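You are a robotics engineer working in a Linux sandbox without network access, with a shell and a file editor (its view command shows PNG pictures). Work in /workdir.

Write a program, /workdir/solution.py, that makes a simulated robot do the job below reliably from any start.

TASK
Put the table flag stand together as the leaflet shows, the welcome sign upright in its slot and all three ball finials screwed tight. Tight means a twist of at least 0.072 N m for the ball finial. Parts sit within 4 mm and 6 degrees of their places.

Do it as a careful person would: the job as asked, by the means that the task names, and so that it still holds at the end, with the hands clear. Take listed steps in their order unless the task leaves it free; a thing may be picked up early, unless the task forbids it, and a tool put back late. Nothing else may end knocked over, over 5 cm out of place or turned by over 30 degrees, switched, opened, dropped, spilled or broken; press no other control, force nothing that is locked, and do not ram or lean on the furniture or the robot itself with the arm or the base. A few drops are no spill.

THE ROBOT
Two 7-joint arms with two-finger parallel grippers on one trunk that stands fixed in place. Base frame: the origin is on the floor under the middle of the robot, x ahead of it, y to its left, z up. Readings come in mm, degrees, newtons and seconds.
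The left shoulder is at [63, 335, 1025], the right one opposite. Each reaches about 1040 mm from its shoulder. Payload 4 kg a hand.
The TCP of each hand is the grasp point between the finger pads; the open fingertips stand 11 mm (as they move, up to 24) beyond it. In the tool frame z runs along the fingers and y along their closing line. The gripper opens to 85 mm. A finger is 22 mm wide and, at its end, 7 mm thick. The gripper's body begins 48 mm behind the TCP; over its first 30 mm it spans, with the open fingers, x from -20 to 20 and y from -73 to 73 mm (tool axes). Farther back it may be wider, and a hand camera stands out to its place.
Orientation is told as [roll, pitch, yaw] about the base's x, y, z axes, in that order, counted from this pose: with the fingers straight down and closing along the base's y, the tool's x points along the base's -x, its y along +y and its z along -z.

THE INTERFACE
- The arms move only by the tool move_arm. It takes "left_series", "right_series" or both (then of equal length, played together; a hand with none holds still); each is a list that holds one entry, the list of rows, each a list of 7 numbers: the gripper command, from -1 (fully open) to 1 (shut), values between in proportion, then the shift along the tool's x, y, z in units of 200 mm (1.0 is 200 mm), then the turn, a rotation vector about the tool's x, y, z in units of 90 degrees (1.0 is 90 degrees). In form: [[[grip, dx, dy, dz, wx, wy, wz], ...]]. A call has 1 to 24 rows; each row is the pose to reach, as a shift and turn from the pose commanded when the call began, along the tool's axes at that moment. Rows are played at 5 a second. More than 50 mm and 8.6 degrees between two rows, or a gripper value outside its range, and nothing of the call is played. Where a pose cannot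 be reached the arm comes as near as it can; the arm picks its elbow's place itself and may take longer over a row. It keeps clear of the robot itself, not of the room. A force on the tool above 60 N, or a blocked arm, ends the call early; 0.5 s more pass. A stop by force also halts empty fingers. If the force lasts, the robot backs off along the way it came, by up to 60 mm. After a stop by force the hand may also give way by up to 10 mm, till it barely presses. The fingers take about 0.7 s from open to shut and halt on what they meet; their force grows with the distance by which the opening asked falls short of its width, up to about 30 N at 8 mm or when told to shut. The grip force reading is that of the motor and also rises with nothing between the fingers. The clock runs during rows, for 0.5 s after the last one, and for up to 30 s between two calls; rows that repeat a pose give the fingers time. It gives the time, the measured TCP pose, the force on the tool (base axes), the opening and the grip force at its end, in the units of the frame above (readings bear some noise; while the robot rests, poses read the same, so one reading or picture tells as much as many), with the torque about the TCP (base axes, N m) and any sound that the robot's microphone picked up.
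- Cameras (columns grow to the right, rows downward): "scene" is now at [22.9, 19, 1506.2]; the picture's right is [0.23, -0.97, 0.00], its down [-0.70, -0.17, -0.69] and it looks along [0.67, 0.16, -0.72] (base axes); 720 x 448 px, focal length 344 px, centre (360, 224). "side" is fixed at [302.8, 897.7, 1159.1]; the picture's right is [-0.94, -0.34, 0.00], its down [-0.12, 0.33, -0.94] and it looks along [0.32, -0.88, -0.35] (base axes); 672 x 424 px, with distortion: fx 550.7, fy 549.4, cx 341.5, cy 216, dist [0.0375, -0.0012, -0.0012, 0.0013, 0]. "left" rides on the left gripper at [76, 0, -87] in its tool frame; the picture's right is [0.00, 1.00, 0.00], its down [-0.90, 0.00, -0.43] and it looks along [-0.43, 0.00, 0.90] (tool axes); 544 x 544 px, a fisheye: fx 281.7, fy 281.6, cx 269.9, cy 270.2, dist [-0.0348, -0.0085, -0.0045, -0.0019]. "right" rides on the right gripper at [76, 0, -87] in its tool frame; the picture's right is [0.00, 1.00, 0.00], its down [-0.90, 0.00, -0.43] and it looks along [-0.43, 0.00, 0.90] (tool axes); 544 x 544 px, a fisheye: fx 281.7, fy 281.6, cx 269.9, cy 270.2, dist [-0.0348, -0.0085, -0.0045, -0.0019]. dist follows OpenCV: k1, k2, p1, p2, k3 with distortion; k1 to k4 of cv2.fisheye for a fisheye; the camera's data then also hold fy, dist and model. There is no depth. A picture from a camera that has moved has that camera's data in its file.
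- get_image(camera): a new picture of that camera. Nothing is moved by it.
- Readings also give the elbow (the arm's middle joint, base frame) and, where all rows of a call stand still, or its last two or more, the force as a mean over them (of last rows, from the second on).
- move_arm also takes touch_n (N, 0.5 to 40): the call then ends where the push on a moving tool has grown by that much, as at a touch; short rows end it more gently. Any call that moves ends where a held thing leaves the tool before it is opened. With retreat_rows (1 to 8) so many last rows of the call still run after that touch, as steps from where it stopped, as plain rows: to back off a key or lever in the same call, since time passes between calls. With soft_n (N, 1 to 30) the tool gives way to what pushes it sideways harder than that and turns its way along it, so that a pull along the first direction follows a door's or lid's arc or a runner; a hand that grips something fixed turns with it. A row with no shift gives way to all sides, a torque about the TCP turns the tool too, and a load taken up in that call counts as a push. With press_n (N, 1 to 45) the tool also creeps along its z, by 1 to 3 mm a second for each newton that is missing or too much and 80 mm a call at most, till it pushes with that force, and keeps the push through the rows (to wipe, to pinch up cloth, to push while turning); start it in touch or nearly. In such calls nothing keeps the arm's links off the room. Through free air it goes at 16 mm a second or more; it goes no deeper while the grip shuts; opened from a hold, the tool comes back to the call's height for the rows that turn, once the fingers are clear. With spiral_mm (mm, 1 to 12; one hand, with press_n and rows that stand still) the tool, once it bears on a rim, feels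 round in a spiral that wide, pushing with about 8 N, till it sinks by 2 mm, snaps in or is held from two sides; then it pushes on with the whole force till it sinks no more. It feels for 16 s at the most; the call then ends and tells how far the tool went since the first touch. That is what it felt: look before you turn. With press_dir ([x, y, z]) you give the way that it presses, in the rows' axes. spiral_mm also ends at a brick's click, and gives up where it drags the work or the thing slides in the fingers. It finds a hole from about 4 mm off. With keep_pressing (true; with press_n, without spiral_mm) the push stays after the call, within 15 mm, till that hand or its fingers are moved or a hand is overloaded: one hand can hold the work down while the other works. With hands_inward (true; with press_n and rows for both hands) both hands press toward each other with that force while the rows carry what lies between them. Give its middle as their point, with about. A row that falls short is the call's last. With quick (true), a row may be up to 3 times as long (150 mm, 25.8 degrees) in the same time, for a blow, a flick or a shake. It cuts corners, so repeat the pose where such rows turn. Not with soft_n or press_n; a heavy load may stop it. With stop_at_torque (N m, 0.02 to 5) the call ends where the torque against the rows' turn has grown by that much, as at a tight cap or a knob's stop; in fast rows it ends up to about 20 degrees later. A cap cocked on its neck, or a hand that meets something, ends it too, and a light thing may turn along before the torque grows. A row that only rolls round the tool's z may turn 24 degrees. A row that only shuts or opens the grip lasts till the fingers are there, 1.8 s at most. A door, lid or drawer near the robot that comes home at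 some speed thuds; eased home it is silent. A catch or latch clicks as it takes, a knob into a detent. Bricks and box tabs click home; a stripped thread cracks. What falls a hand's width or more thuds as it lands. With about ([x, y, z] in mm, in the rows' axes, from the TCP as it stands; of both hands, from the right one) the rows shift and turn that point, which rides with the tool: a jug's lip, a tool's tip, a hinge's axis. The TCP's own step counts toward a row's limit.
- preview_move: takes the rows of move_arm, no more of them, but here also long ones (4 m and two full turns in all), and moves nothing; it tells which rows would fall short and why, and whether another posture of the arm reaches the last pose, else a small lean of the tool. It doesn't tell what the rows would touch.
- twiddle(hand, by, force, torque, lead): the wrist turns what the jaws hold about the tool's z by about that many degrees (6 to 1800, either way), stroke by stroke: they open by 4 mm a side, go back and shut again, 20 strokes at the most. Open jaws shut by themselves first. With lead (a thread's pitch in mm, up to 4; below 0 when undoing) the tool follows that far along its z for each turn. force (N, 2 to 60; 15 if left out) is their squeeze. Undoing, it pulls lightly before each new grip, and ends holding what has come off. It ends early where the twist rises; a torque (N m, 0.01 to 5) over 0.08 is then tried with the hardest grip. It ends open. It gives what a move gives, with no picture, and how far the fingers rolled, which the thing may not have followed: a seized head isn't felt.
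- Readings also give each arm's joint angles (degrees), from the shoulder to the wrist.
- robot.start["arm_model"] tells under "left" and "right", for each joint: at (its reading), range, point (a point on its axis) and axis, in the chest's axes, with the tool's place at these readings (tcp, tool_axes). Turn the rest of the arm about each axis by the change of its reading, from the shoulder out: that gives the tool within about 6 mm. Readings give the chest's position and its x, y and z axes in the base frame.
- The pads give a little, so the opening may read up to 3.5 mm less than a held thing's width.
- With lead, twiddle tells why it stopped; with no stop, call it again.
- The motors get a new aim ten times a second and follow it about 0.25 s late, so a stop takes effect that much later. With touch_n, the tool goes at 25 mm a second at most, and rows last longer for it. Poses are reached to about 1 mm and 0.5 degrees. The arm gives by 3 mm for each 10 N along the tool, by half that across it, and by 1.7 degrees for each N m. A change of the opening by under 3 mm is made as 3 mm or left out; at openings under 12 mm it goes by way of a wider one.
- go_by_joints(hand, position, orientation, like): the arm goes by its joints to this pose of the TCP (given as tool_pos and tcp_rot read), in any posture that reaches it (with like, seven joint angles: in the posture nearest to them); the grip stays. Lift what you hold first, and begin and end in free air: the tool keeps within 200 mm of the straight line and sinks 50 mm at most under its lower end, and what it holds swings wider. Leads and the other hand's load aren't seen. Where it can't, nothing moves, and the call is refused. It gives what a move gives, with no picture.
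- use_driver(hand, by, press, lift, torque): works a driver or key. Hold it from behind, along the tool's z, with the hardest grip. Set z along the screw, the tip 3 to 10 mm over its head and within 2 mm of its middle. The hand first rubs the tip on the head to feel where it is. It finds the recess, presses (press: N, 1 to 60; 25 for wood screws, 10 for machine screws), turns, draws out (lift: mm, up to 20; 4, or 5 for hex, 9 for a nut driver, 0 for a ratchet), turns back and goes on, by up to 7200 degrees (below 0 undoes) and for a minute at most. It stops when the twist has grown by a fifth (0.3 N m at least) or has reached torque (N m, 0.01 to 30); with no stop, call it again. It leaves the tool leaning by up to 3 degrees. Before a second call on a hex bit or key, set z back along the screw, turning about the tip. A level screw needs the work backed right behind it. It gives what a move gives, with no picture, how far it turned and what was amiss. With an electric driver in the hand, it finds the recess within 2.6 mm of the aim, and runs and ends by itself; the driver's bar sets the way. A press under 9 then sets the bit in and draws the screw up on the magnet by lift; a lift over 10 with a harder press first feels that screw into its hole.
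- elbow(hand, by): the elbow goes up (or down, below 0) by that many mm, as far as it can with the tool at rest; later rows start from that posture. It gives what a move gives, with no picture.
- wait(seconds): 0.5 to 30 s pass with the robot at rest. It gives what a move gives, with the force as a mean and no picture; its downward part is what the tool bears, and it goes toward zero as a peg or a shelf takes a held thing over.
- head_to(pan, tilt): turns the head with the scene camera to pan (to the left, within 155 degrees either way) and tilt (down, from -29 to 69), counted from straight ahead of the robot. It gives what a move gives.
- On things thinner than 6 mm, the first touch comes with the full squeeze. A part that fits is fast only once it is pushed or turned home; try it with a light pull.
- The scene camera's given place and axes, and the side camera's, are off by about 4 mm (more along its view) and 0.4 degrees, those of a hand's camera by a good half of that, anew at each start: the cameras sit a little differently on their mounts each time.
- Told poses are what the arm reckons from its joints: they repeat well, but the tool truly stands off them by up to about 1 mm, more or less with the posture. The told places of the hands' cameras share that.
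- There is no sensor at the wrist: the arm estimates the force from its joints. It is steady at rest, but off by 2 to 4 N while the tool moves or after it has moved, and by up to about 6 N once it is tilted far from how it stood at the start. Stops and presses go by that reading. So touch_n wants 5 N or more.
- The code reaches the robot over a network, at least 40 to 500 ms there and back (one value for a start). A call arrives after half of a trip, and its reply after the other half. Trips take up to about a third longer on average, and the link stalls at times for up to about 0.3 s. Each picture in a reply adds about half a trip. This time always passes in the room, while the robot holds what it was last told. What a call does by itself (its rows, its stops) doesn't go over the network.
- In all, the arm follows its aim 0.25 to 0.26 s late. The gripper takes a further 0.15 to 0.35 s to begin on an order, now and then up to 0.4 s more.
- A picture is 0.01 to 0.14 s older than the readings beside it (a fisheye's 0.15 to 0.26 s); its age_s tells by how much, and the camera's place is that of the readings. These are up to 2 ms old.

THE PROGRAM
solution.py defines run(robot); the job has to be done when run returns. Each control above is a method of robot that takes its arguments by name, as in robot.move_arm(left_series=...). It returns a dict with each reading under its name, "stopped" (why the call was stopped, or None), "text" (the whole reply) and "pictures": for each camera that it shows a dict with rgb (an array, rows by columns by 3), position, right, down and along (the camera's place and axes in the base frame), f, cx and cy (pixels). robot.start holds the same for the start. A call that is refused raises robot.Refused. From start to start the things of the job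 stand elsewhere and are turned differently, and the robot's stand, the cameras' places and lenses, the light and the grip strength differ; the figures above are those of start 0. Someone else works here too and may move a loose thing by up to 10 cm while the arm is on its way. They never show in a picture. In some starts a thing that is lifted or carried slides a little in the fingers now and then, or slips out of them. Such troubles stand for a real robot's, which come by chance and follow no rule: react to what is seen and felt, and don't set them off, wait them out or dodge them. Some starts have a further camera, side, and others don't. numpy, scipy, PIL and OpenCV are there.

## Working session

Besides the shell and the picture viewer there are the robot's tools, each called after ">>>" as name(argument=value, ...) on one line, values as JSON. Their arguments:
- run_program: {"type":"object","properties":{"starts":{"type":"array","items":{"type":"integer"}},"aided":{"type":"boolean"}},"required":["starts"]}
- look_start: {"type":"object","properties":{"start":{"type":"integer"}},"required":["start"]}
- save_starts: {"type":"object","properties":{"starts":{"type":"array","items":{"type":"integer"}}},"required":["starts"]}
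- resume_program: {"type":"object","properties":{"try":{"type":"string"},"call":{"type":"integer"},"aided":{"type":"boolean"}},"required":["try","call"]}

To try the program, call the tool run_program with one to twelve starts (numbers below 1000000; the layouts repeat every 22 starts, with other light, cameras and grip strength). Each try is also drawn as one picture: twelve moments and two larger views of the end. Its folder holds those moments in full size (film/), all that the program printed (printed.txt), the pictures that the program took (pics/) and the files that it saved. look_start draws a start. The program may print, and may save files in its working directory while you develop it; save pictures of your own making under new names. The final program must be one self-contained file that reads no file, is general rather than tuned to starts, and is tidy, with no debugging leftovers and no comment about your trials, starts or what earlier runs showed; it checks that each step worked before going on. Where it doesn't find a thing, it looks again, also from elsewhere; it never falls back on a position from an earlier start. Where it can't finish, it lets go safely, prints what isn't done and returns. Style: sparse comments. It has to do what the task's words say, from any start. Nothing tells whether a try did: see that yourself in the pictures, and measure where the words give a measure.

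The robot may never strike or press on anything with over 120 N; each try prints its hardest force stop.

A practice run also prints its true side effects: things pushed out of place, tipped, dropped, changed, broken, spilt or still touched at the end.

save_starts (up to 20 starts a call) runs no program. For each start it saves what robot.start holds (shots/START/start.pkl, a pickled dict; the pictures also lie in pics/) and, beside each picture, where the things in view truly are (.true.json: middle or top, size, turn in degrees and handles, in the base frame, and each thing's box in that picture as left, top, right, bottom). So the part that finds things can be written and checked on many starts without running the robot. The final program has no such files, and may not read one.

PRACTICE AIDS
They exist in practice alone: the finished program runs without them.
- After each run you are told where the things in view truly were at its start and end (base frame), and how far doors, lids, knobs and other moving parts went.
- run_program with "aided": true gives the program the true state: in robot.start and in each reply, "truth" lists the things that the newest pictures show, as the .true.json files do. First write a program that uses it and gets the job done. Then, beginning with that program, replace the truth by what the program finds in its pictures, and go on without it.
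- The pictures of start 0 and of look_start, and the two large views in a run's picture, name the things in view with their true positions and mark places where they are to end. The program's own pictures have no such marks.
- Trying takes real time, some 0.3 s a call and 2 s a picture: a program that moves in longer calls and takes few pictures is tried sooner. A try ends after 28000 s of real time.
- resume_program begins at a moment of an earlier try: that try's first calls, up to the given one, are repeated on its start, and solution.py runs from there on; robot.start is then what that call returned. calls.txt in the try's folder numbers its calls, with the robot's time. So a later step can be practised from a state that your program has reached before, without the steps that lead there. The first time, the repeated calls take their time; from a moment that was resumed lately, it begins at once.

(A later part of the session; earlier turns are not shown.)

```bash
cd /workdir/dev; cat a_core.py b_boxes.py b_shapes.py
```

```text
import copy
import itertools
from collections import namedtuple

import cv2
import numpy as np
from scipy.spatial.transform import Rotation

HANDS = ("left", "right")
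X, Y, Z = np.eye(3)
DOWN = np.diag([-1.0, 1.0, -1.0])


# ---------------------------------------------------------------- geometry

def vec(*v):
    return np.array(v, float)


def norm(v):
    return float(np.linalg.norm(v))


def unit(v):
    v = np.asarray(v, float)
    return v / (np.linalg.norm(v, axis=-1, keepdims=True) + 1e-12)


def rot(axis, degrees):
    return Rotation.from_rotvec(unit(axis) * np.radians(degrees)).as_matrix()


def rotvec(R):
    return Rotation.from_matrix(R).as_rotvec(degrees=True)


def from_rotvec(w):
    return Rotation.from_rotvec(np.array(w, float), degrees=True).as_matrix()


def angle(a, b):
    return float(np.degrees(np.arccos(np.clip(unit(a) @ unit(b), -1, 1))))


def heading(v):
    return float(np.degrees(np.arctan2(v[1], v[0])))


def level(degrees):
    return vec(np.cos(np.radians(degrees)), np.sin(np.radians(degrees)), 0)


def wrap(degrees):
    return (degrees + 180) % 360 - 180


def frame(z, x):
    z = unit(z)
    x = unit(x - (x @ z) * z)
    return np.column_stack([x, np.cross(z, x), z])


def pose(p=(0, 0, 0), R=np.eye(3)):
    T = np.eye(4)
    T[:3, :3], T[:3, 3] = R, p
    return T


def inv(T):
    return pose(-T[:3, :3].T @ T[:3, 3], T[:3, :3].T)


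def apply(T, points):
    return np.asarray(points, float) @ T[:3, :3].T + T[:3, 3]


def shifted(T, d):
    out = np.array(T)
    out[..., :3, 3] += d
    return out


def backed(T, distance):
    return shifted(T, -distance * T[..., :3, 2])


def turned(T, R, about):
    return pose(about + R @ (T[:3, 3] - about), R @ T[:3, :3])


def swing(a, b):
    """The shortest turn that takes direction a to b."""
    return rot(np.cross(a, b), angle(a, b))


def blend(A, B, t):
    w = rotvec(A[:3, :3].T @ B[:3, :3])
    return pose(A[:3, 3] + t * (B[:3, 3] - A[:3, 3]), A[:3, :3] @ from_rotvec(t * w))


def gap(A, B):
    return norm(A[:3, 3] - B[:3, 3]), norm(rotvec(A[:3, :3].T @ B[:3, :3]))


def tool_down(camera_heading, lean=0.0, lean_heading=None):
    """Tool axes with the fingers down; a lean swings them toward lean_heading."""
    R = frame(-Z, level(camera_heading))
    way = level(camera_heading if lean_heading is None else lean_heading)
    return rot(np.cross(way, Z), lean) @ R


# -------------------------------------------------------------- kinematics

def spin(axis, q):
    K = np.cross(np.eye(3), axis)
    q = np.radians(q)[:, None, None]
    return np.eye(3) + np.sin(q) * K + (1 - np.cos(q)) * (K @ K)


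class Chain:
    def __init__(self, model, chest):
        P, A = np.array(model["point"], float), unit(model["axis"])
        tcp, axes = np.array(model["tcp"], float), np.array(model["tool_axes"], float)
        for i, q in enumerate(model["at"]):
            R = rot(A[i], -q)
            P[i + 1:] = (P[i + 1:] - P[i]) @ R.T + P[i]
            A[i + 1:] = A[i + 1:] @ R.T
            tcp, axes = R @ (tcp - P[i]) + P[i], axes @ R.T
        self.points, self.axes = P + chest, np.round(A)
        self.tcp, self.tool = tcp + chest, np.round(axes.T)
        self.low, self.high = np.array(model["range"], float).T
        self.sign = self.axes.sum(1)
        self.shoulder = vec(*self.points[0, :2], self.points[1, 2])
        self.upper, self.fore, self.hand = np.diff([*self.points[1::2, 2], self.tcp[2]])

    def forward(self, q):
        n = len(q)
        R, p = np.tile(np.eye(3), (n, 1, 1)), np.tile(self.points[0], (n, 1))
        joints, axes = np.empty((n, 7, 3)), np.empty((n, 7, 3))
        for i, link in enumerate(np.diff([*self.points, self.tcp], axis=0)):
            joints[:, i], axes[:, i] = p, R @ self.axes[i]
            R = R @ spin(self.axes[i], q[:, i])
            p = p + R @ link
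        return p, R @ self.tool, joints, axes

    def refine(self, q, T, rounds=6):
        for i in range(rounds + 1):
            p, R, joints, axes = self.forward(q)
            turn = 0.5 * np.cross(R, T[..., :3, :3], axis=-2).sum(-1)
            err = np.concatenate([T[..., :3, 3] - p, 300 * turn], 1)
            if i < rounds:
                J = np.concatenate([np.cross(axes, p[:, None] - joints), 300 * axes], 2)
                step = J @ np.linalg.solve(J.transpose(0, 2, 1) @ J + 30 * np.eye(6), err[..., None])
                q = np.clip(q + np.clip(np.degrees(step[..., 0]), -15, 15), self.low, self.high)
        return q, np.linalg.norm(err, axis=1)

    def margin(self, q):
        return np.minimum(q - self.low, self.high - q).min(-1)

    def postures(self, T):
        """Joint angles that reach T, over the elbow's swing and both wrist branches."""
        reach = T[:3, 3] - self.hand * T[:3, 2] - self.shoulder
        d = norm(reach)
        if not 330 < d < self.upper + self.fore - 4:
            return np.empty((0, 7))
        F = frame(reach, Z)
        along = (d * d + self.upper ** 2 - self.fore ** 2) / (2 * d)
        around = np.radians(np.arange(-100, 101, 10.0))[:, None]
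        elbow = along * F[:, 2] + np.sqrt(self.upper ** 2 - along ** 2) * (
            np.cos(around) * F[:, 0] + np.sin(around) * F[:, 1])
        q, R = [], np.eye(3)
        for link in (elbow, reach - elbow, np.tile(T[:3, 2], (len(elbow), 1))):
            v = unit((link[:, None] @ R)[:, 0])
            q += [np.degrees(np.arctan2(v[:, 1], v[:, 0])), np.degrees(np.arccos(v[:, 2]))]
            R = R @ spin(Z, q[-2]) @ spin(Y, q[-1])
        x = (T[:3, :3] @ self.tool.T)[:, 0] @ R
        q = np.column_stack(q + [np.degrees(np.arctan2(x[:, 1], x[:, 0]))])
        q = wrap(np.vstack([q, q * [1, 1, 1, 1, 1, -1, 1] + [0, 0, 0, 0, 180, 0, 180]]) * self.sign)
        q = q[self.margin(q) > 0]
        if len(q):
            q, err = self.refine(q, T, 4)
            q = q[(err < 1) & (self.margin(q) > 3)]
        return q


# ------------------------------------------------------------------- boxes

NOTHING = np.empty((0, 4, 4))


def box(x, y, z):
    """An oriented box: a pose whose last row holds the half sizes."""
    low, high = np.sort(np.array([x, y, z], float)).T
    B = pose((low + high) / 2)
    B[3, :3] = (high - low) / 2
    return B


def placed(T, boxes):
    out = np.array(boxes, float).reshape(-1, 4, 4)
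    out[:, :3] = T[:3, :3] @ out[:, :3]
    out[:, :3, 3] += T[:3, 3]
    return out


def grid(*axes):
    return np.stack(np.meshgrid(*axes, indexing="ij"), -1).reshape(-1, len(axes))


def beads(boxes):
    """Spheres (x, y, z, radius) that fill the boxes."""
    out = [np.empty((0, 4))]
    for B in boxes:
        radius = B[3, :3].min()
        room = B[3, :3] - radius
        counts = np.ceil(2 * room / max(1.3 * radius, 6) - 0.05).astype(int) + 1
        P = apply(B, grid(*[np.linspace(-r, r, n) for r, n in zip(room, counts)]))
        out.append(np.column_stack([P, np.full(len(P), radius)]))
    return np.vstack(out)


def carried(T, spheres):
    """The spheres, or points, at each of the poses T."""
    P = spheres[:, :3] @ T[:, :3, :3].transpose(0, 2, 1) + T[:, None, :3, 3]
    return np.concatenate([P, np.broadcast_to(spheres[:, 3:], (*P.shape[:2], spheres.shape[1] - 3))], 2)


def dots(points):
    return np.concatenate([points, 0 * points[..., :1]], -1)


def clearance(spheres, boxes, enough=40.0):
    """Least distance to the boxes for each row of spheres; below 0 inside one."""
    S = spheres.reshape(-1, 4)
    least = np.full(len(S), float(enough))
    for B in boxes:
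        reach = np.abs(B[:3, :3]) @ B[3, :3] + enough
        near = np.flatnonzero(np.abs(S[:, 2] - B[2, 3]) < reach[2] + S[:, 3])
        near = near[(np.abs(S[near, :2] - B[:2, 3]) < reach[:2] + S[near, 3:]).all(1)]
        out = np.abs((S[near, :3] - B[:3, 3]) @ B[:3, :3]) - B[3, :3]
        d = np.linalg.norm(np.maximum(out, 0), axis=1) + np.minimum(out.max(1), 0)
        least[near] = np.minimum(least[near], d - S[near, 3])
    return least.reshape(spheres.shape[:2]).min(1, initial=enough)


def hidden(eye, points, boxes, slack=0.3):
    """Which of the points lie behind a box as seen from eye."""
    R, half = boxes[:, :3, :3], boxes[:, None, 3, :3]
    origin = (eye - boxes[:, None, :3, 3]) @ R
    way = (points - eye) @ R + 1e-9
    a, b = (-half - origin) / way, (half - origin) / way
    enter, leave = np.minimum(a, b).max(2), np.maximum(a, b).min(2)
    end = 1 - slack / np.linalg.norm(points - eye, axis=1)
    return ((enter < leave) & (enter > 0) & (enter < end)).any(0)


def fingertip(opening):
    """How far the fingers end beyond the TCP."""
    return np.sqrt(57.15 ** 2 - (opening / 2 - 4.9) ** 2) - 32.05


def hand_boxes(opening):
    inner, tip = opening / 2, fingertip(opening)
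    outer = 63 + 0.13 * opening
    fingers = [((-11, 11), (inner, inner + 7), (tip - 37, tip)),
               ((-11, 11), (inner, inner + 13), (tip - 44, tip - 6)),
               ((-19, 19), (inner + 2, inner + 31), (tip - 68, tip - 42)),
               ((-19, 19), (inner + 8, (inner + 31 + outer) / 2), (tip - 82, tip - 55)),
               ((-19, 19), (25, outer), (-78 - 0.15 * opening, -52))]
    return np.array([box(x, side * np.array(y), z) for x, y, z in fingers for side in (1, -1)] + [
        box((-20, 20), (-42, 42), (-104, -48)), box((-38, 38), (-38, 38), (-225, -98)),
        box((-47, 47), (-47, 47), (-356, -190)), box((-58, -28), (-20, 20), (-121, -81)),
        box((35, 79), (-46, 46), (-170, -134)), box((35, 68), (-6, 6), (-124, -103)),
        box((65, 99), (-16, 16), (-116, -82))])


def finger_beads(opening):
    boxes = hand_boxes(opening)[:4]
    corners = [apply(B, grid((-1, 1), (-1, 1), (1,)) * B[3, :3]) for B in boxes]
    return np.vstack([beads(boxes), dots(np.vstack(corners))])


def palm_beads(opening):
    return beads(hand_boxes(opening)[4:])


def hand_beads(opening):
    return np.vstack([finger_beads(opening), palm_beads(opening)])


# ------------------------------------------------------------------ shapes

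TABLE = 740.0
UPRIGHT = np.eye(3)
ROLLS = range(0, 360, 15)


def block(x, y, z):
    return grid(x, y, z).astype(float)


def drum(radius, z, x=0.0, y=0.0):
    ring = radius * np.array([level(a) for a in range(0, 360, 12)])
    return np.vstack([ring + (x, y, height) for height in z])


def ball(radius, z):
    return np.vstack([drum(radius * np.cos(a), [z + radius * np.sin(a)]) for a in np.linspace(-1.5, 1.5, 17)])


def diamond(half_x, half_z, y):
    return vec((-half_x, 0, 0), (0, 0, half_z), (half_x, 0, 0), (0, 0, -half_z)) + (36, y, 0)


class Shape:
    """Convex solids and flat marks for the edge fit, coloured probes for the search.

    rests lists the ways it can stand or lie, as (axes, height of the origin over the table);
    play is how far it may be off such a rest, in mm and degrees. Edges under floor lie in shadow.
    """

    def __init__(self, solids, probes=(), rests=(), marks=(), play=(0.5, 0.1), floor=-np.inf):
        self.solids, self.probes, self.rests, self.marks = solids, probes, rests, marks
        self.play, self.floor = play, floor
        self.boxes = np.array([box(*zip(V.min(0), V.max(0))) for _, V in solids])
        self.corners = np.vstack([V for _, V in solids])
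        self.middle = (self.corners.min(0) + self.corners.max(0)) / 2
        self.grasps = []


class Grasps:
    """Ways to pinch a shape at one width, each given as (point, closing line, approach, depth, cost).

    The fingertips end depth past the point; bite is the least that they must reach below it
    where a surface is in their way. The hand camera is best on the side that camera points to.
    With a slew, the fingers come in that many degrees askew and turn the thing as they shut.
    """

    def __init__(self, shape, width, opening, ways, camera, bite=6.0, shut=0.0, slews=()):
        self.width, self.opening, self.bite, self.shut, self.slew = width, opening, bite, shut, 0.0
        rows = [(pose(point - (fingertip(width) - depth) * unit(z), frame(z, side * np.cross(y, z))), depth, cost)
                for point, y, z, depth, cost in ways for side in (1, -1)]
        T, depth, cost = map(np.array, zip(*rows))
        free = clearance(carried(np.linalg.inv(T), beads(shape.boxes)), hand_boxes(width + 2), 2) > -1
        self.T, self.depth, self.cost = T[free], depth[free], (cost - T[:, :3, 0] @ camera)[free]
        shape.grasps.append(self)
        for slew, side in grid(slews, (1, -1)):
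            askew = copy.copy(self)
            askew.slew, askew.opening = side * slew, opening + 0.5 * slew
            shape.grasps.append(askew)


def around_axis(heights, slopes, best):
    return [(height * Z, level(roll + 90), rot(level(roll + 90), -slope) @ -Z, 11, abs(slope - best) / 30)
            for height in heights for slope in slopes for roll in ROLLS]


def base_shape():
    return Shape(
        [("white", block((-120, 120), (-37.5, 37.5), (0, 8))), ("white", block((-120, 120), (-9.5, 37.5), (8, 30))),
         ("brass", block((-53.2, 53.2), (-29.8, -19.6), (8, 16)))],
        [("white", grid((-112, -60, -30, 30, 60, 112), (-3, 31), (30,))),
         ("white", grid((-110, -75, 75, 110), (-31,), (8,))),
         ("-white", np.vstack([grid((-135, 135), (-25, 0, 25), (15,)), grid((-100, 0, 100), (-50, 55), (15,))])),
         ("brass", grid((-40, 0, 40), (-29, -21), (15,)))],
        [(UPRIGHT, 0)],
        [("crease", block((-120, 120), y, (z,))) for y, z in (((-37.8, -9.5), 8), ((-9.5, 37.4), 30))]
        + [("dark", drum(4.7, [30.0], *hole[:2])) for hole in HOLES], floor=1)


def sign_shape():
    shape = Shape(
        [("blue", block((-49.7, 49.7), (-1.9, 1.9), (0, 36)))],
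        [("blue", np.vstack([grid(np.linspace(-46, 46, 7), (0,), (29, 34)), grid((-47, 47), (0,), (12, 21))])),
         ("-blue", np.vstack([grid((-57, 57), (0,), (12, 30)), grid((-35, 0, 35), (-9, 9), (44,))]))],
        [(UPRIGHT, 8), (rot(X, 90), 2)], play=(1, 1))
    Grasps(shape, 4, 12, [(vec(x, 0, z), Y, rot(Y, lean) @ -Z, 7, abs(x) / 25 + abs(lean) / 40 + z / 4)
                          for x in (-40, -20, 0, 20, 40) for z in (26, 30, 34) for lean in range(-75, 76, 15)], 0 * Z)
    return shape


def mast_shape(extra):
    steps = [(8.7, 21, 25), (5.9, 25, 75 + extra), (3.3, 75 + extra, 127 + extra),
             (2.3, 127 + extra, 137 + extra)]
    pin = np.vstack([drum(3.9, [0]), drum(4.7, (1, 21))])
    shape = Shape([("brass", pin)] + [("brass", drum(r, z)) for r, *z in steps],
                  [("brass", grid((0,), (0,), np.linspace(24, 130 + extra, 14))),
                   ("-brass", grid((0,), (0,), (150 + extra, 160 + extra, 170 + extra)))],
                  [(UPRIGHT, 7), (rot(Y, 94), 10)], play=(1, 1.5))
    Grasps(shape, 12, 26, around_axis([58], (35, 45, 60, 75, 90, 105), 45), -1.5 * Z, bite=5)
    return shape


def finial_shape():
    shape = Shape(
        [("brass", drum(6.8, (0, 8))), ("brass", drum(8, (8, 13.2))), ("brass", ball(8.8, 21))],
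        [("brass", np.vstack([grid((0,), (-4, 4), (2, 8)), grid((0,), (-6.5, 0, 6.5), (13, 21)), [(0, 0, 27)]])),
         ("-brass", np.vstack([grid((0,), (-10, 10), (1, 5)), grid((0,), (-13, 13), (21,)), [(0, 0, -6), (0, 0, 35)]]))],
        [(rot(Y, 88), 8)], play=(0.7, 3))
    Grasps(shape, 18, 28, around_axis([BALL], (45, 60, 75, 90, 105, 120, 135), 60), -Z, slews=(15, 30))
    return shape


def flag_shape(colour, mark):
    halves = [np.array([(x, y, s * z) for x, z in ((6, 0), (66, 0), (77.6, 27.5), (6, 27.5)) for y in (-0.8, 0.8)])
              for s in (1, -1)]
    cloth = (colour, np.vstack([grid((0, 14, 58), (0,), (-22, 0, 22)), grid((36, 70), (0,), (-23, 23)),
                                grid((0,), (-5, 5), (-22, 22))]))
    emblem = (mark, diamond(10.5, 12, 0))
    around = ("-" + colour, np.vstack([grid((-13,), (0,), (-15, 15)), grid((15, 65), (0,), (-35, 35)), [(76, 0, 0)]]))
    shape = Shape([(colour, drum(6.9, (-27.4, 27.4)))] + [(colour, half) for half in halves],
                  [emblem, cloth, around] if colour == "white" else [cloth, emblem, around],
                  [(UPRIGHT, 27.5), (UPRIGHT, 41.5), (rot(Y, 4.7) @ rot(X, 90), 7), (rot(X, 90), 17)],
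                  [(c, diamond(*size, y)) for c, size in ((mark, (14.3, 16.4)), ("-" + mark, (6.2, 7.1)))
                   for y in (-0.85, 0.85)], play=(5, 10))
    both = (1, -1)
    Grasps(shape, 1.6, 16, [(vec(x, 0, 17 * s), Y, rot(Y, lean) @ Z * -s, 9, x / 30 + abs(lean) / 40)
                            for x in (23, 30, 44) for s in both for lean in range(-75, 76, 15)],
           -0.7 * X, slews=(15, 30))
    Grasps(shape, 55, 63, [(vec(x, 0, 0), Z, rot(Z, lean) @ Y * s, 8, x / 10 + abs(lean) / 12)
                           for x in (21, 26, 32, 40) for s in both for lean in range(-50, 51, 10)],
           -0.7 * X, bite=2.8, shut=47, slews=(15,))
    Grasps(shape, 14, 20, [(vec(0, 0, z), rot(Z, s * tilt) @ X, rot(Z, s * tilt) @ rot(X, lean) @ Y * -s,
                            (tilt / 8 - 11 * abs(np.sin(np.radians(lean)))) / np.cos(np.radians(lean)),
                            7 + abs(lean) / 15 + abs(tilt - 20) / 10 + abs(z) / 15)
                           for z in (-12, 0, 12) for s in both for tilt in (15, 20, 30, 45)
                           for lean in range(-30, 31, 15)], 0 * Z, bite=1.5, slews=(15,))
    return shape


def flag_holder_shape():
    inside = np.vstack([grid((-47, 47), np.linspace(-95, 95, 5), (14,)), grid((-24, 0, 24), (-95, 95), (14,))])
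    outside = inside + 13 * np.sign(inside) * (np.abs(inside) == (47, 95, -1))
    pegs = [("peg", drum(3, (14, 42), -34, y)) for y in (-70, 0, 70)]
    return Shape([("board", block((-52.5, 52.5), (-100, 100), (0, 14))), *pegs],
                 [("board", inside), ("-board", outside)], [(UPRIGHT, 0)])


def leaflet_shape():
    R = rot(X, -25)
    shape = Shape([("white", block((-210, 210), (0, 2), (0, 294)) @ R.T)],
                  [("white", np.vstack([grid(np.linspace(-200, 200, 9), (0,), (6, 20)),
                                        grid((-203, 203), (0,), (50, 90, 130))]) @ R.T),
                   ("-white", np.vstack([grid((-222, 222), (0,), (10, 50, 90)) @ R.T,
                                         grid(np.linspace(-200, 200, 7), (-12,), (0,))]))],
                  [(UPRIGHT, 0)], play=(0.5, 0.5))
    shape.boxes = placed(pose(R=R), box((-210, 210), (0, 250), (0, 294)))
    return shape


HOLES = [vec(x, 14.1, 30) for x in (-90, 0, 90)]
SLOT = vec(0, -24.7, 16)
BALL = 21.0
BASE, SIGN, FINIAL, LEAFLET = base_shape(), sign_shape(), finial_shape(), leaflet_shape()
SHORT_MAST, TALL_MAST, FLAG_HOLDER = mast_shape(0), mast_shape(35), flag_holder_shape()
PINK_FLAG, RED_FLAG, WHITE_FLAG = flag_shape("pink", "white"), flag_shape("red", "white"), flag_shape("white", "blue")
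SIGN_HOLDER = Shape([("board", block((-60, 60), (-18, 18), (0, 8))), ("board", block((-55, 55), (-7, 7), (8, 16)))])
MAST_HOLDER = Shape([("board", block((-100, 100), (-35, 35), (0, 28)))])


class Part:
    """A thing on the table, or riding on a host: another part or a hand."""

    def __init__(self, name, shape, T=None):
        self.name, self.shape, self.host, self.local = name, shape, None, T

    @property
    def T(self):
        return self.host.T @ self.local if self.host else self.local

    @T.setter
    def T(self, T):
        self.local = inv(self.host.T) @ T if self.host else T

    def hand_to(self, host):
        T, self.host = self.T, host
        self.T = T

    @property
    def boxes(self):
        return NOTHING if self.local is None else placed(self.T, self.shape.boxes)

    @property
    def middle(self):
        return apply(self.T, self.shape.middle)
```

```bash
cd /workdir/dev; cat c_vision.py d_motion.py
```

```text
# ------------------------------------------------------------------ vision

AREA = vec((470, -430), (1000, 640))
# log(red / green) and log(green / blue), counted from those of the table's wood
HUES = {"wood": (0.01, 0.05), "white": (-0.14, -0.18), "brass": (0.15, 0.58), "red": (0.75, -0.06),
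        "pink": (0.28, -0.33), "blue": (-0.46, -0.5)}


def ramp(v, low, high):
    return np.clip((v - low) / (high - low), 0, 1)


def in_area(P):
    return ((P[..., :2] > AREA[0]) & (P[..., :2] < AREA[1])).all(-1)


class Picture:
    """A hand camera's picture; blockers are the robot's own boxes in it."""

    def __init__(self, data, tool, blockers):
        self.tool, self.blockers, self.told = tool, blockers, vec(*data["position"])
        self.eye, self.axes = self.told, np.column_stack([data[k] for k in ("right", "down", "along")])
        self.f, self.centre, self.dist = data["f"], vec(data["cx"], data["cy"]), data["dist"]
        self.rgb = cv2.GaussianBlur(np.float32(data["rgb"]), (0, 0), 0.7)
        r, g, b = np.log(self.rgb + 6).transpose(2, 0, 1)
        self.tones = np.dstack([r - g, g - b, g])
        self.pixels = grid(np.arange(2, self.rgb.shape[0], 4), np.arange(2, self.rgb.shape[1], 4))[:, ::-1]
        self.rays = self.ray(self.pixels)
        free = ~hidden(self.eye, self.eye + 2000 * self.rays, blockers)
        free &= np.linalg.norm(self.pixels - self.centre, axis=1) < 1.02 * self.f
        self.open = free
        self.free = np.kron(free.reshape(self.rgb.shape[0] // 4, -1), np.ones((4, 4), bool))
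        self.free[[0, -1]] = self.free[:, [0, -1]] = False
        self.maps = {}

    def bend(self, theta):
        return theta * (1 + theta ** 2 * np.polyval(self.dist[::-1], theta ** 2))

    def project(self, P):
        d = (P - self.eye) @ self.axes
        r = np.hypot(d[..., 0], d[..., 1]) + 1e-9
        theta = np.minimum(np.arctan2(r, d[..., 2]), 1.4)
        return self.centre + d[..., :2] * (self.f * self.bend(theta) / r)[..., None]

    def ray(self, uv):
        d = (uv - self.centre) / self.f
        angles = np.linspace(0, 1.4, 100)
        theta = np.interp(np.linalg.norm(d, axis=1), self.bend(angles), angles)[:, None]
        return np.hstack([unit(d) * np.sin(theta), np.cos(theta)]) @ self.axes.T

    def at_height(self, rays, z):
        return self.eye + rays * ((z - self.eye[2]) / np.minimum(rays[:, 2], -1e-3))[:, None]

    def index(self, uv):
        u, v = np.moveaxis(np.clip(np.rint(uv), 0, vec(*self.free.shape[::-1]) - 1).astype(int), -1, 0)
        return v, u

    def table_tones(self):
        tones = self.tones[self.index(self.pixels[self.open & in_area(self.at_height(self.rays, TABLE))])]
        return tones[np.linalg.norm(tones[:, :2] - np.median(tones[:, :2], 0), axis=1) < 0.08]

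    def develop(self, wood, lens_offset):
        self.eye = self.told + self.tool[:3, :3] @ lens_offset
        a, b, light = (self.tones - np.float32(wood)).transpose(2, 0, 1)
        distance = np.array([np.hypot(a - hue[0], b - hue[1]) for hue in HUES.values()])
        weight = np.exp((distance.min(0) - distance) / 0.07)
        maps = dict(zip(HUES, weight / weight.sum(0)))
        maps["white"] *= ramp(light, -0.9, -0.45)
        maps["dark"] = ramp(-light, 0.25, 0.85)
        maps["board"] = cv2.GaussianBlur(maps["wood"] * ramp(light + 3 * b, -0.4, 0.8), (0, 0), 1)
        maps["peg"] = ramp(-light, -0.4, 0.6)
        self.maps = maps

    def shade(self, colour, uv, exact=False):
        image = self.maps[colour.lstrip("-")]
        value = sample(image, uv) if exact else image[self.index(uv)]
        return 1 - value if colour[0] == "-" else value


def sample(image, uv):
    return cv2.remap(image, np.float32(uv), None, cv2.INTER_LINEAR, borderMode=cv2.BORDER_REPLICATE)


def agreement(colour, P, pictures):
    total, count = 0, 0.3
    for picture in pictures:
        uv = picture.project(P)
        free = picture.free[picture.index(uv)]
        total, count = total + free * picture.shade(colour, uv), count + free
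    return total / count


def likeness(shape, poses, pictures):
    """How well the colours at the shape's probes suit each of the poses, from 0 to 1."""
    scores = [agreement(colour, carried(poses, probes), pictures).mean(1) for colour, probes in shape.probes]
    return scores[0] ** 0.8 * np.prod(np.add(scores[1:], 0.15) / 1.15, 0) ** 0.7


def scatter(shape, poses, sigma, rng):
    """The poses, shaken about the shape's middle by sigma (x, y, z, and turns about them)."""
    noise = rng.normal(0, sigma, (len(poses), 6))
    out = poses.copy()
    out[:, :3, :3] = from_rotvec(noise[:, 3:]) @ poses[:, :3, :3]
    out[:, :3, 3] += noise[:, :3] + (poses[:, :3, :3] - out[:, :3, :3]) @ shape.middle
    return out


def guesses(shape, pictures, scenery, rng, count):
    """Resting poses that put one of the shape's probes where the pictures agree on its colour."""
    colour, probes = shape.probes[0]
    rests = np.array([pose((0, 0, TABLE + z), R) for R, z in shape.rests])
    T = scatter(shape, rests[rng.integers(len(rests), size=600)], vec(0, 0, *shape.play, shape.play[1], 0) / 2, rng)
    pins = carried(T, probes)[np.arange(len(T)), rng.integers(len(probes), size=len(T))]
    which, spots = [np.empty(0, int)], [np.empty((0, 3))]
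    for picture in pictures:
        rays = picture.rays[picture.open & (picture.shade(colour, picture.pixels) > 0.5)]
        if len(rays):
            which.append(rng.integers(len(T), size=3000))
            spots.append(picture.at_height(rays[rng.integers(len(rays), size=3000)], pins[which[-1], 2]))
    which, spots = np.concatenate(which), np.vstack(spots)
    weight = in_area(spots) * agreement(colour, spots, pictures) ** 3 * (clearance(dots(spots[:, None]), scenery, 4) > 3)
    if weight.sum() < 1:
        return NOTHING
    _, cell, crowd = np.unique(np.floor(spots / 20), axis=0, return_inverse=True, return_counts=True)
    weight /= crowd[cell] + 10
    chosen = rng.choice(len(spots), count, p=weight / weight.sum())
    turns = np.tile(np.eye(4), (count, 1, 1))
    turns[:, :3, :3], turns[:, :3, 3] = spin(Z, rng.uniform(0, 360, count)), spots[chosen]
    return turns @ shifted(T[which[chosen]], -pins[which[chosen]])


def distinct(shape, poses, scores, apart, count):
    """Indices of the best poses that differ from each other by more than apart."""
    marks = carried(poses, shape.probes[0][1][[0, -1]])
    keep, left = [], np.argsort(-scores)
    while len(left) and len(keep) < count:
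        keep.append(left[0])
        left = left[np.linalg.norm(marks[left] - marks[left[0]], axis=2).max(1) > apart]
    return keep


def climb(shape, poses, pictures, sigma, rng, count):
    """The count best distinct poses, each improved by shrinking random steps."""
    scores = likeness(shape, poses, pictures)
    for scale, keep in zip((1, 0.8, 0.6, 0.45, 0.3, 0.2, 0.12), (10, 8, 6, 4, 3, 2, 2)):
        best = distinct(shape, poses, scores, 10, keep * count)
        poses = np.repeat(poses[best], 240 // keep, 0)
        poses = scatter(shape, poses, scale * sigma * (np.arange(len(poses)) % (240 // keep) > 0)[:, None], rng)
        scores = likeness(shape, poses, pictures).reshape(len(best), -1)
        poses, scores = poses[scores.argmax(1) + scores.shape[1] * np.arange(len(best))], scores.max(1)
    return poses[distinct(shape, poses, scores, 10, count)]


def outline(shape, eye, spacing):
    """The shape's visible edges as (colour, points, tangents, outward normals) in its own frame."""
    pieces, cones, out = [*shape.solids, *shape.marks], [], []
    for _, V in pieces:
        W = (V - eye) @ frame(V.mean(0) - eye, vec(0.6, 0.5, 0.4))
        ring = V[cv2.convexHull(np.float32(100 * W[:, :2] / np.maximum(W[:, 2:], 1)), returnPoints=False).ravel()]
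        edge = np.roll(ring, -1, 0) - ring
        cones.append((ring, edge, np.cross(edge, unit(ring - eye))))
    for i, ((colour, _), (ring, edge, normal)) in enumerate(zip(pieces, cones)):
        length = np.linalg.norm(normal, axis=1) + 1e-9
        ends = np.cumsum(length)
        at = np.arange(spacing / 2, ends[-1], spacing)
        k = np.searchsorted(ends, at)
        P, N = ring[k] + edge[k] * (1 - (ends[k] - at) / length[k])[:, None], unit(normal[k])
        keep = ~hidden(eye, P, shape.boxes[[c != colour or i >= len(shape.solids) for c, _ in shape.solids]])
        keep &= P[:, 2] > shape.floor
        for j, (c, _) in enumerate(shape.solids):
            if c == colour and j != i:
                keep &= ((P + 0.5 * N - eye) @ cones[j][2].T > 0).any(1)
        if keep.any():
            out.append((colour, P[keep], unit(edge[k][keep]), N[keep]))
    return out


def edges(picture, part, blockers, reach):
    """Rows of (point, pixels per mm across the edge, pixels to the edge found, its strength)."""
    eye = apply(inv(part.T), picture.eye)
    steps = np.arange(-reach - 2, reach + 2.01, 0.5)
    rows = [np.empty((0, 8))]
    for colour, P, T, N in outline(part.shape, eye, 3.5 * norm(eye - part.shape.middle) / picture.f):
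        P, T, N = apply(part.T, P), T @ part.T[:3, :3].T, N @ part.T[:3, :3].T
        uv = picture.project(P)
        seen = picture.free[picture.index(uv)] & ~hidden(picture.eye, P, blockers) & (P[:, 2] > TABLE - 3)
        if not seen.any():
            continue
        P, T, N, uv = P[seen], T[seen], N[seen], uv[seen]
        across = unit((picture.project(P + 0.1 * T) - uv) @ [[0, 1], [-1, 0]])
        gain = 10 * ((picture.project(P + 0.1 * N) - uv) * across).sum(1, keepdims=True)
        line = uv[:, None] + steps[:, None] * (across * np.sign(gain))[:, None]
        rgb, gate = sample(picture.rgb, line), 0.6
        if colour != "crease":
            shade = picture.shade(colour, line, True)
            gate = np.clip(0.3 + shade[:, :-6] - shade[:, 6:], 0, 1)
        contrast = np.linalg.norm(rgb[:, 2:-4] - rgb[:, 4:-2], axis=2) / (rgb.mean((1, 2))[:, None] + 30)
        response = np.sqrt(contrast) * gate
        k = 1 + (response[:, 1:-1] / (1 + (steps[4:-4] / (1.5 * reach)) ** 2)).argmax(1)
        before, peak, after = (response[np.arange(len(P)), k + d] for d in (-1, 0, 1))
        offset = steps[k + 3] + 0.25 * np.clip((after - before) / (2 * peak - before - after + 1e-6), -1, 1)
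        strength = np.minimum(peak / 0.3, 1) * (peak >= np.maximum(before, after))
        rows.append(np.column_stack([P, N * np.abs(gain), offset, strength]))
    return np.vstack(rows)


def fit(parts, priors, pictures, scenery, reaches=(9, 6, 4, 3, 2, 2), play=(0.2, 1.5)):
    """Fits the parts' poses to the edges; a prior is (frame, sigma along and about its axes).

    play is how far the first picture's camera, and each other one, may be off its place. Blur may widen or
    narrow an outline, so that is left free too. Returns, for each part and picture, how many edge points
    were in view and how well they matched.
    """
    starts, eyes = [part.T for part in parts], [picture.eye for picture in pictures]
    shape, n = (len(parts), len(pictures)), 6 * len(parts)
    m = n + 3 * len(pictures)
    sigma = np.concatenate([s for _, s in priors] + [[play[j > 0]] * 3 for j in range(len(pictures))]
                           + [np.full(np.prod(shape), 0.5)]) + 1e-3
    x = np.zeros(len(sigma))
    for reach in reaches:
        found, J = [], []
        for i, (part, (F, _)) in enumerate(zip(parts, priors)):
            others = [scenery] + [other.boxes for other in parts if other is not part]
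            for j, picture in enumerate(pictures):
                rows = edges(picture, part, np.concatenate(others + [picture.blockers]), reach)
                lever = rows[:, :3] - apply(F, x[6 * i:6 * i + 3])
                A = np.zeros((len(rows), len(x)))
                A[:, 6 * i:6 * i + 3] = rows[:, 3:6] @ F[:3, :3]
                A[:, 6 * i + 3:6 * i + 6] = np.radians(np.cross(lever, rows[:, 3:6]) @ F[:3, :3])
                A[:, n + 3 * j:n + 3 * j + 3] = -rows[:, 3:6]
                A[:, m + len(J)] = 1
                found.append(rows[:, 6:])
                J.append(A)
        J, (offset, strength) = np.vstack(J), np.vstack(found).T
        step = np.zeros(len(x))
        for scale in np.geomspace(reach, reach / 3, 5):
            weight = strength ** 2 / (1 + ((offset - J @ step) / scale) ** 2) ** 2 / 1.5 ** 2
            step = np.linalg.solve((J.T * weight) @ J + np.diag(sigma ** -2), J.T @ (weight * offset) - x / sigma ** 2)
        x[:m] += step[:m]
        for i, (part, (F, _)) in enumerate(zip(parts, priors)):
            part.T = F @ pose(x[6 * i:6 * i + 3], from_rotvec(x[6 * i + 3:6 * i + 6])) @ inv(F) @ starts[i]
        for j, picture in enumerate(pictures):
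            picture.eye = eyes[j] + x[n + 3 * j:n + 3 * j + 3]
    for picture, eye in zip(pictures, eyes):
        picture.eye = eye
    match = np.split(strength / (1 + (offset - J @ step) ** 4), np.cumsum([len(f) for f in found])[:-1])
    return np.reshape([len(k) for k in match], shape), np.reshape([k.sum() for k in match], shape)


def resting(part, slack=1.0):
    lift, tilt = part.shape.play
    return pose(part.middle), vec(10, 10, lift * slack, tilt * slack, tilt * slack, 15)


def presence(part, pictures, scenery):
    """The share of the part's unhidden probes that show its colour; 1 if too few are in view."""
    colour, probes = next(group for group in part.shape.probes if group[0] == part.shape.solids[0][0])
    P, shades = apply(part.T, probes), []
    for picture in pictures:
        uv = picture.project(P)
        seen = picture.free[picture.index(uv)] & ~hidden(picture.eye, P, scenery)
        nearby = [picture.shade(colour, uv[seen] + d) for d in grid((-3, 0, 3), (-3, 0, 3))]
        shades += list(np.max(nearby, 0))
    return np.mean(shades) if len(shades) >= 0.7 * len(probes) else 1.0


def search(shape, pictures, scenery, rng, count=1, slack=1.0, hints=()):
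    """Where such parts rest on the table, as (quality, pose), the best first."""
    lift, tilt = np.multiply(shape.play, slack)
    poses = guesses(shape, pictures, scenery, rng, 5000)
    found = []
    if len(poses):
        for T in [*climb(shape, poses, pictures, vec(6, 6, lift, tilt, tilt, 12), rng, 2 + 2 * count), *hints]:
            part = Part("", shape, T)
            near = sorted(pictures, key=lambda p: norm(p.eye - part.middle))[:6]
            seen, matched = fit([part], [resting(part, slack)], near, scenery, (5, 3, 2, 2), (0.8, 0.8))
            quality = matched.sum() / (seen.sum() + 15) * likeness(shape, part.T[None], near)[0]
            if clearance(dots(part.middle[None, None]), scenery, 1)[0] > -2:
                found.append((np.sqrt(quality), part))
    best = []
    for quality, part in sorted(found, key=lambda f: -f[0]):
        if all(norm(part.middle - apply(T, shape.middle)) > 15 for _, T in best):
            best.append((quality, part.T))
    return best


def realigned(part, prior, pictures, scenery, rng):
    """The pose, well beyond the prior's range if need be, whose outline best follows its colour's border."""
    (F, sigma), best, rims = prior, np.zeros(6), []
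    for picture in pictures:
        eye = apply(inv(part.T), picture.eye)
        pixel = norm(eye - part.shape.middle) / picture.f
        for colour, P, _, N in outline(part.shape, eye, 5 * pixel):
            seen = ~hidden(picture.eye, apply(part.T, P), np.concatenate([scenery, picture.blockers]))
            if colour != "crease":
                rims.append((picture, colour, P[seen], pixel * N[seen]))
    for scale, width in ((2.5, 4), (1.2, 3), (0.6, 2), (0.3, 1.5)):
        x = np.vstack([best, best + rng.normal(0, scale, (400, 6))])
        moves = np.tile(np.eye(4), (len(x), 1, 1))
        moves[:, :3, 3], moves[:, :3, :3] = x[:, :3] * sigma[:3], from_rotvec(x[:, 3:] * sigma[3:])
        poses, score = F @ moves @ inv(F) @ part.T, -0.1 * (x ** 2).sum(1)
        for picture, colour, P, N in rims:
            inner, outer = (picture.project(carried(poses, P + side * width * N)) for side in (-1, 1))
            step = picture.shade(colour, inner) - picture.shade(colour, outer)
            score += (step * picture.free[picture.index(inner)]).sum(1)
        best = x[score.argmax()]
    return poses[score.argmax()]


def track(parts, priors, pictures, scenery, rng):
    """Fits the parts from where they are believed to be and from realigned poses, and keeps the better."""
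    before, results = [part.local for part in parts], []
    for wide in (False, True):
        for part, local, prior in zip(parts, before, priors):
            part.local = local
            if wide:
                others = np.concatenate([scenery] + [other.boxes for other in parts if other is not part])
                part.T = realigned(part, prior, pictures, others, rng)
        seen, matched = fit(parts, priors, pictures, scenery, (4, 3, 2, 2, 2) if wide else (7, 5, 4, 3, 2, 2))
        results.append((matched.sum() - 0.15 * seen.sum() - 5 * wide, [part.local for part in parts], seen, matched))
    _, best, seen, matched = max(results, key=lambda result: result[0])
    for part, local in zip(parts, best):
        part.local = local
    return seen, matched


def lens_offset(pictures, opening):
    """How far the camera sits off its told place, from where it sees the open fingers' pads."""
    pads = Shape([("dark", vec((-11, 0, 0), (8, 0, 0), (-11, 0, -30)) + (0, side * opening / 2, fingertip(opening)))
                  for side in (1, -1)])
    rows = []
    for picture in map(copy.copy, pictures):
        picture.blockers, picture.free = NOTHING, np.ones_like(picture.free)
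        part = Part("", pads, picture.tool)
        _, matched = fit([part], [(picture.tool, vec(5, 5, 5, 0, 0, 0))], [picture], NOTHING, (12, 8, 5, 3, 2, 2))
        rows.append((matched.sum(), *-(inv(picture.tool) @ part.T)[:3, 3]))
    return np.median(sorted(rows)[len(rows) // 3:], 0)[1:]


# ------------------------------------------------------------------ motion

class Trouble(Exception):
    pass


class Arm:
    def __init__(self, rig, side):
        self.rig, self.side = rig, side
        self.out = 1 if side == "left" else -1
        self.chain = Chain(rig.now["arm_model"][side], vec(*rig.now["chest position"]))
        self.grip = grip_for(self.opening)
        self.load = self.grasps = self.way_out = None

    @property
    def T(self):
        R = Rotation.from_euler("xyz", self.rig.now[self.side + "_tcp_rot"], degrees=True)
        return pose(self.rig.now[self.side + "_tool_pos"], R.as_matrix() @ DOWN)

    @property
    def q(self):
        return vec(*self.rig.now[self.side + "_joint angles"])

    @property
    def opening(self):
        return max(0.0, self.rig.now[self.side + "_opening"])

    @property
    def other(self):
        return self.rig.arms[self.side == "left"]

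    def boxes(self, T=None, q=None, opening=None):
        """The hand's and the links' boxes, as they stand or at another posture."""
        T, q = (self.T, self.q) if T is None else (T, q)
        joints = self.chain.forward(q[None])[2][0, 1::2]
        links = [placed(pose(a, frame(b - a, Z + 0.01)), box((-48, 48), (-48, 48), (-45, norm(b - a) + 45)))
                 for a, b in zip(joints, joints[1:])]
        return np.concatenate([placed(T, hand_boxes(self.opening if opening is None else opening)), *links])

    def link_room(self, q, boxes):
        shoulder, elbow, wrist = self.chain.forward(q)[2][:, 1::2, None].transpose(1, 0, 2, 3)
        t = np.linspace(0, 1, 7)[:, None]
        P = np.concatenate([elbow + 0.6 * t * (shoulder - elbow), elbow + t * (wrist - elbow)], 1)
        return clearance(np.pad(P, ((0, 0), (0, 0), (0, 1)), constant_values=52), boxes)

    def poses(self, q):
        p, R = self.chain.forward(q)[:2]
        T = np.tile(np.eye(4), (len(q), 1, 1))
        T[:, :3, :3], T[:, :3, 3] = R, p
        return T

    def strain(self, T):
        """A cost for how far the arm must stretch to each pose; infinite out of its reach."""
        d = np.linalg.norm(backed(T, self.chain.hand)[..., :3, 3] - self.chain.shoulder, axis=-1)
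        spare = self.chain.upper + self.chain.fore - 13 - d
        return np.where((d > 360) & (spare > 0), np.maximum(0, 1.5 - spare / 20), np.inf)

    def postures(self, path, boxes):
        """Postures at the path's first pose from which the rest can be followed, best first."""
        start = q = self.chain.postures(path[0])
        margin, room = np.full(len(q), 180.0), np.full(len(q), 180.0)
        for T in path:
            if not len(q):
                break
            q, err = self.chain.refine(q, T, 5)
            margin = np.minimum(margin, self.chain.margin(q))
            room = np.minimum(room, self.link_room(q, boxes))
            good = (err < 1) & (margin > 7) & (room > 8)
            start, q, margin, room = start[good], q[good], margin[good], room[good]
        if not len(q):
            return start
        elbow = self.chain.forward(start)[2][:, 3]
        cost = (0.1 * np.abs(start - self.q).sum(1) + 3 * np.maximum(0, 30 - margin) - room
                - 0.08 * elbow[:, 2] + 0.2 * np.maximum(0, 230 - self.out * elbow[:, 1]))
        return start[np.argsort(cost)]

    def route(self, goal, boxes, rng):
        """Joint waypoints to goal: the straight way, or one bowed upward and back."""
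        spheres = np.vstack([hand_beads(self.opening), beads(placed(inv(self.T), self.load.boxes) if self.load else [])])

        def room(q):
            T = self.poses(q)
            over_table = T[:, 0, 3] - AREA[0, 0] - 40 if self.load else np.full(len(q), np.inf)
            return np.minimum.reduce([clearance(carried(T, spheres), boxes), self.link_room(q, boxes), over_table])

        ends = room(np.array([self.q, goal])) - 1.5
        for i in range(50):
            way = [self.q, goal]
            if i:
                first, last = rng.choice([0, 0.15, 0.3], 2)
                q = self.q + vec(first, 0.5, 1 - last)[:, None] * (goal - self.q)
                T = self.poses(q)
                bow = rng.uniform((-1, -0.5, 0.3), (0.4, 0.5, 1)) * min(40 + 12 * i, 260)
                T[:, :3, 3] += bow + rng.normal(0, i, (3, 3))
                q[1] += rng.normal(0, max(0, i - 15), 7)
                q = np.clip(self.chain.refine(q, T, 4)[0], self.chain.low + 5, self.chain.high - 5)
                way = [self.q, *q, goal]
            q = np.vstack([np.linspace(a, b, int(np.abs(b - a).max() / 2) + 3) for a, b in zip(way, way[1:])])
            tcp = self.chain.forward(q)[0]
            need = np.minimum.reduce([np.full(len(q), 18.0)] + [
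                end + 0.12 * np.linalg.norm(tcp - at, axis=1) for end, at in zip(ends, tcp[[0, -1]])])
            if (room(q[::4]) >= need[::4]).all() and (room(q) >= need).all():
                return way
        return None

    def travel(self, postures, boxes):
        rng = np.random.default_rng(len(postures))
        for goal in postures[:4]:
            way = self.route(goal, boxes, rng)
            try:
                if way:
                    for a, b in zip(way, way[1:]):
                        self.by_joints(a, b)
                    return True
            except self.rig.robot.Refused:
                continue
        return False

    def by_joints(self, a, b):
        tcp = self.chain.forward(np.linspace(a, b, 9))[0]
        if (np.linalg.norm(tcp - np.linspace(tcp[0], tcp[-1], 9), axis=1).max() > 110
                or tcp[:, 2].min() < tcp[[0, -1], 2].min() - 25):
            self.by_joints(a, (a + b) / 2)
            return self.by_joints((a + b) / 2, b)
        T = self.poses(b[None])[0]
        angles = Rotation.from_matrix(T[:3, :3] @ DOWN).as_euler("xyz", degrees=True)
        self.rig.call("go_by_joints", hand=self.side, position=T[:3, 3].tolist(),
                      orientation=angles.tolist(), like=b.tolist())

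    def play(self, steps, **options):
        """One call through (pose, grip) steps, counted from where the tool stands; True at a touch."""
        back = inv(self.T)
        rows = [[float(v) for v in (grip, *(back @ T)[:3, 3] / 200, *rotvec((back @ T)[:3, :3]) / 90)]
                for T, grip in steps]
        self.grip = steps[-1][1]
        stopped = self.rig.call("move_arm", **{self.side + "_series": [rows]}, **options)["stopped"]
        if not (stopped or "press_n" in options) and max(gap(self.T, steps[-1][0])) > 8:
            raise Trouble(f"the {self.side} arm fell short")
        return bool(stopped)

    def follow(self, T, step=20.0, **options):
        A = self.T
        shift, turn = gap(A, T)
        n = int(max(shift / step, turn / 6)) + 1
        steps = [(blend(A, T, (i + 1) / n), self.grip) for i in range(n)]
        return any(self.play(steps[i:i + 24], **options) for i in range(0, n, 24))

    def feel(self, T, force=6.0):
        """Moves toward T until something is in the way, and gives the millimetres left."""
        start, left = self.T, np.inf
        while self.follow(T, 4, touch_n=force):
            left, before = gap(self.T, T)[0], left
            if left < 2.5 or left > before - 1.5:
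                return left
            self.follow(shifted(self.T, 2.5 * unit(start[:3, 3] - T[:3, 3])))
        return 0.0

    def spiral(self, direction):
        """Presses along direction and feels round for the hole."""
        self.follow(shifted(self.T, -2.5 * direction))
        self.play([(self.T, self.grip)] * 3, press_n=8, spiral_mm=3, press_dir=(direction @ self.T[:3, :3]).tolist())

    def open_to(self, opening):
        if abs(grip_for(opening) - self.grip) > 0.01:
            self.play([(self.T, grip_for(opening))])


def grip_for(opening):
    return float(np.clip(1 - 2 * opening / 85, -1, 1))


class Rig:
    def __init__(self, robot):
        self.robot, self.now = robot, dict(robot.start)
        self.arms = [Arm(self, side) for side in HANDS]

    def call(self, name, **arguments):
        reply = getattr(self.robot, name)(**arguments)
        self.now.update(reply)
        stopped = reply.get("stopped")
        if stopped and (not {"touch_n", "spiral_mm"} & set(arguments) or "left the tool" in stopped):
            raise Trouble(stopped)
        return reply
```

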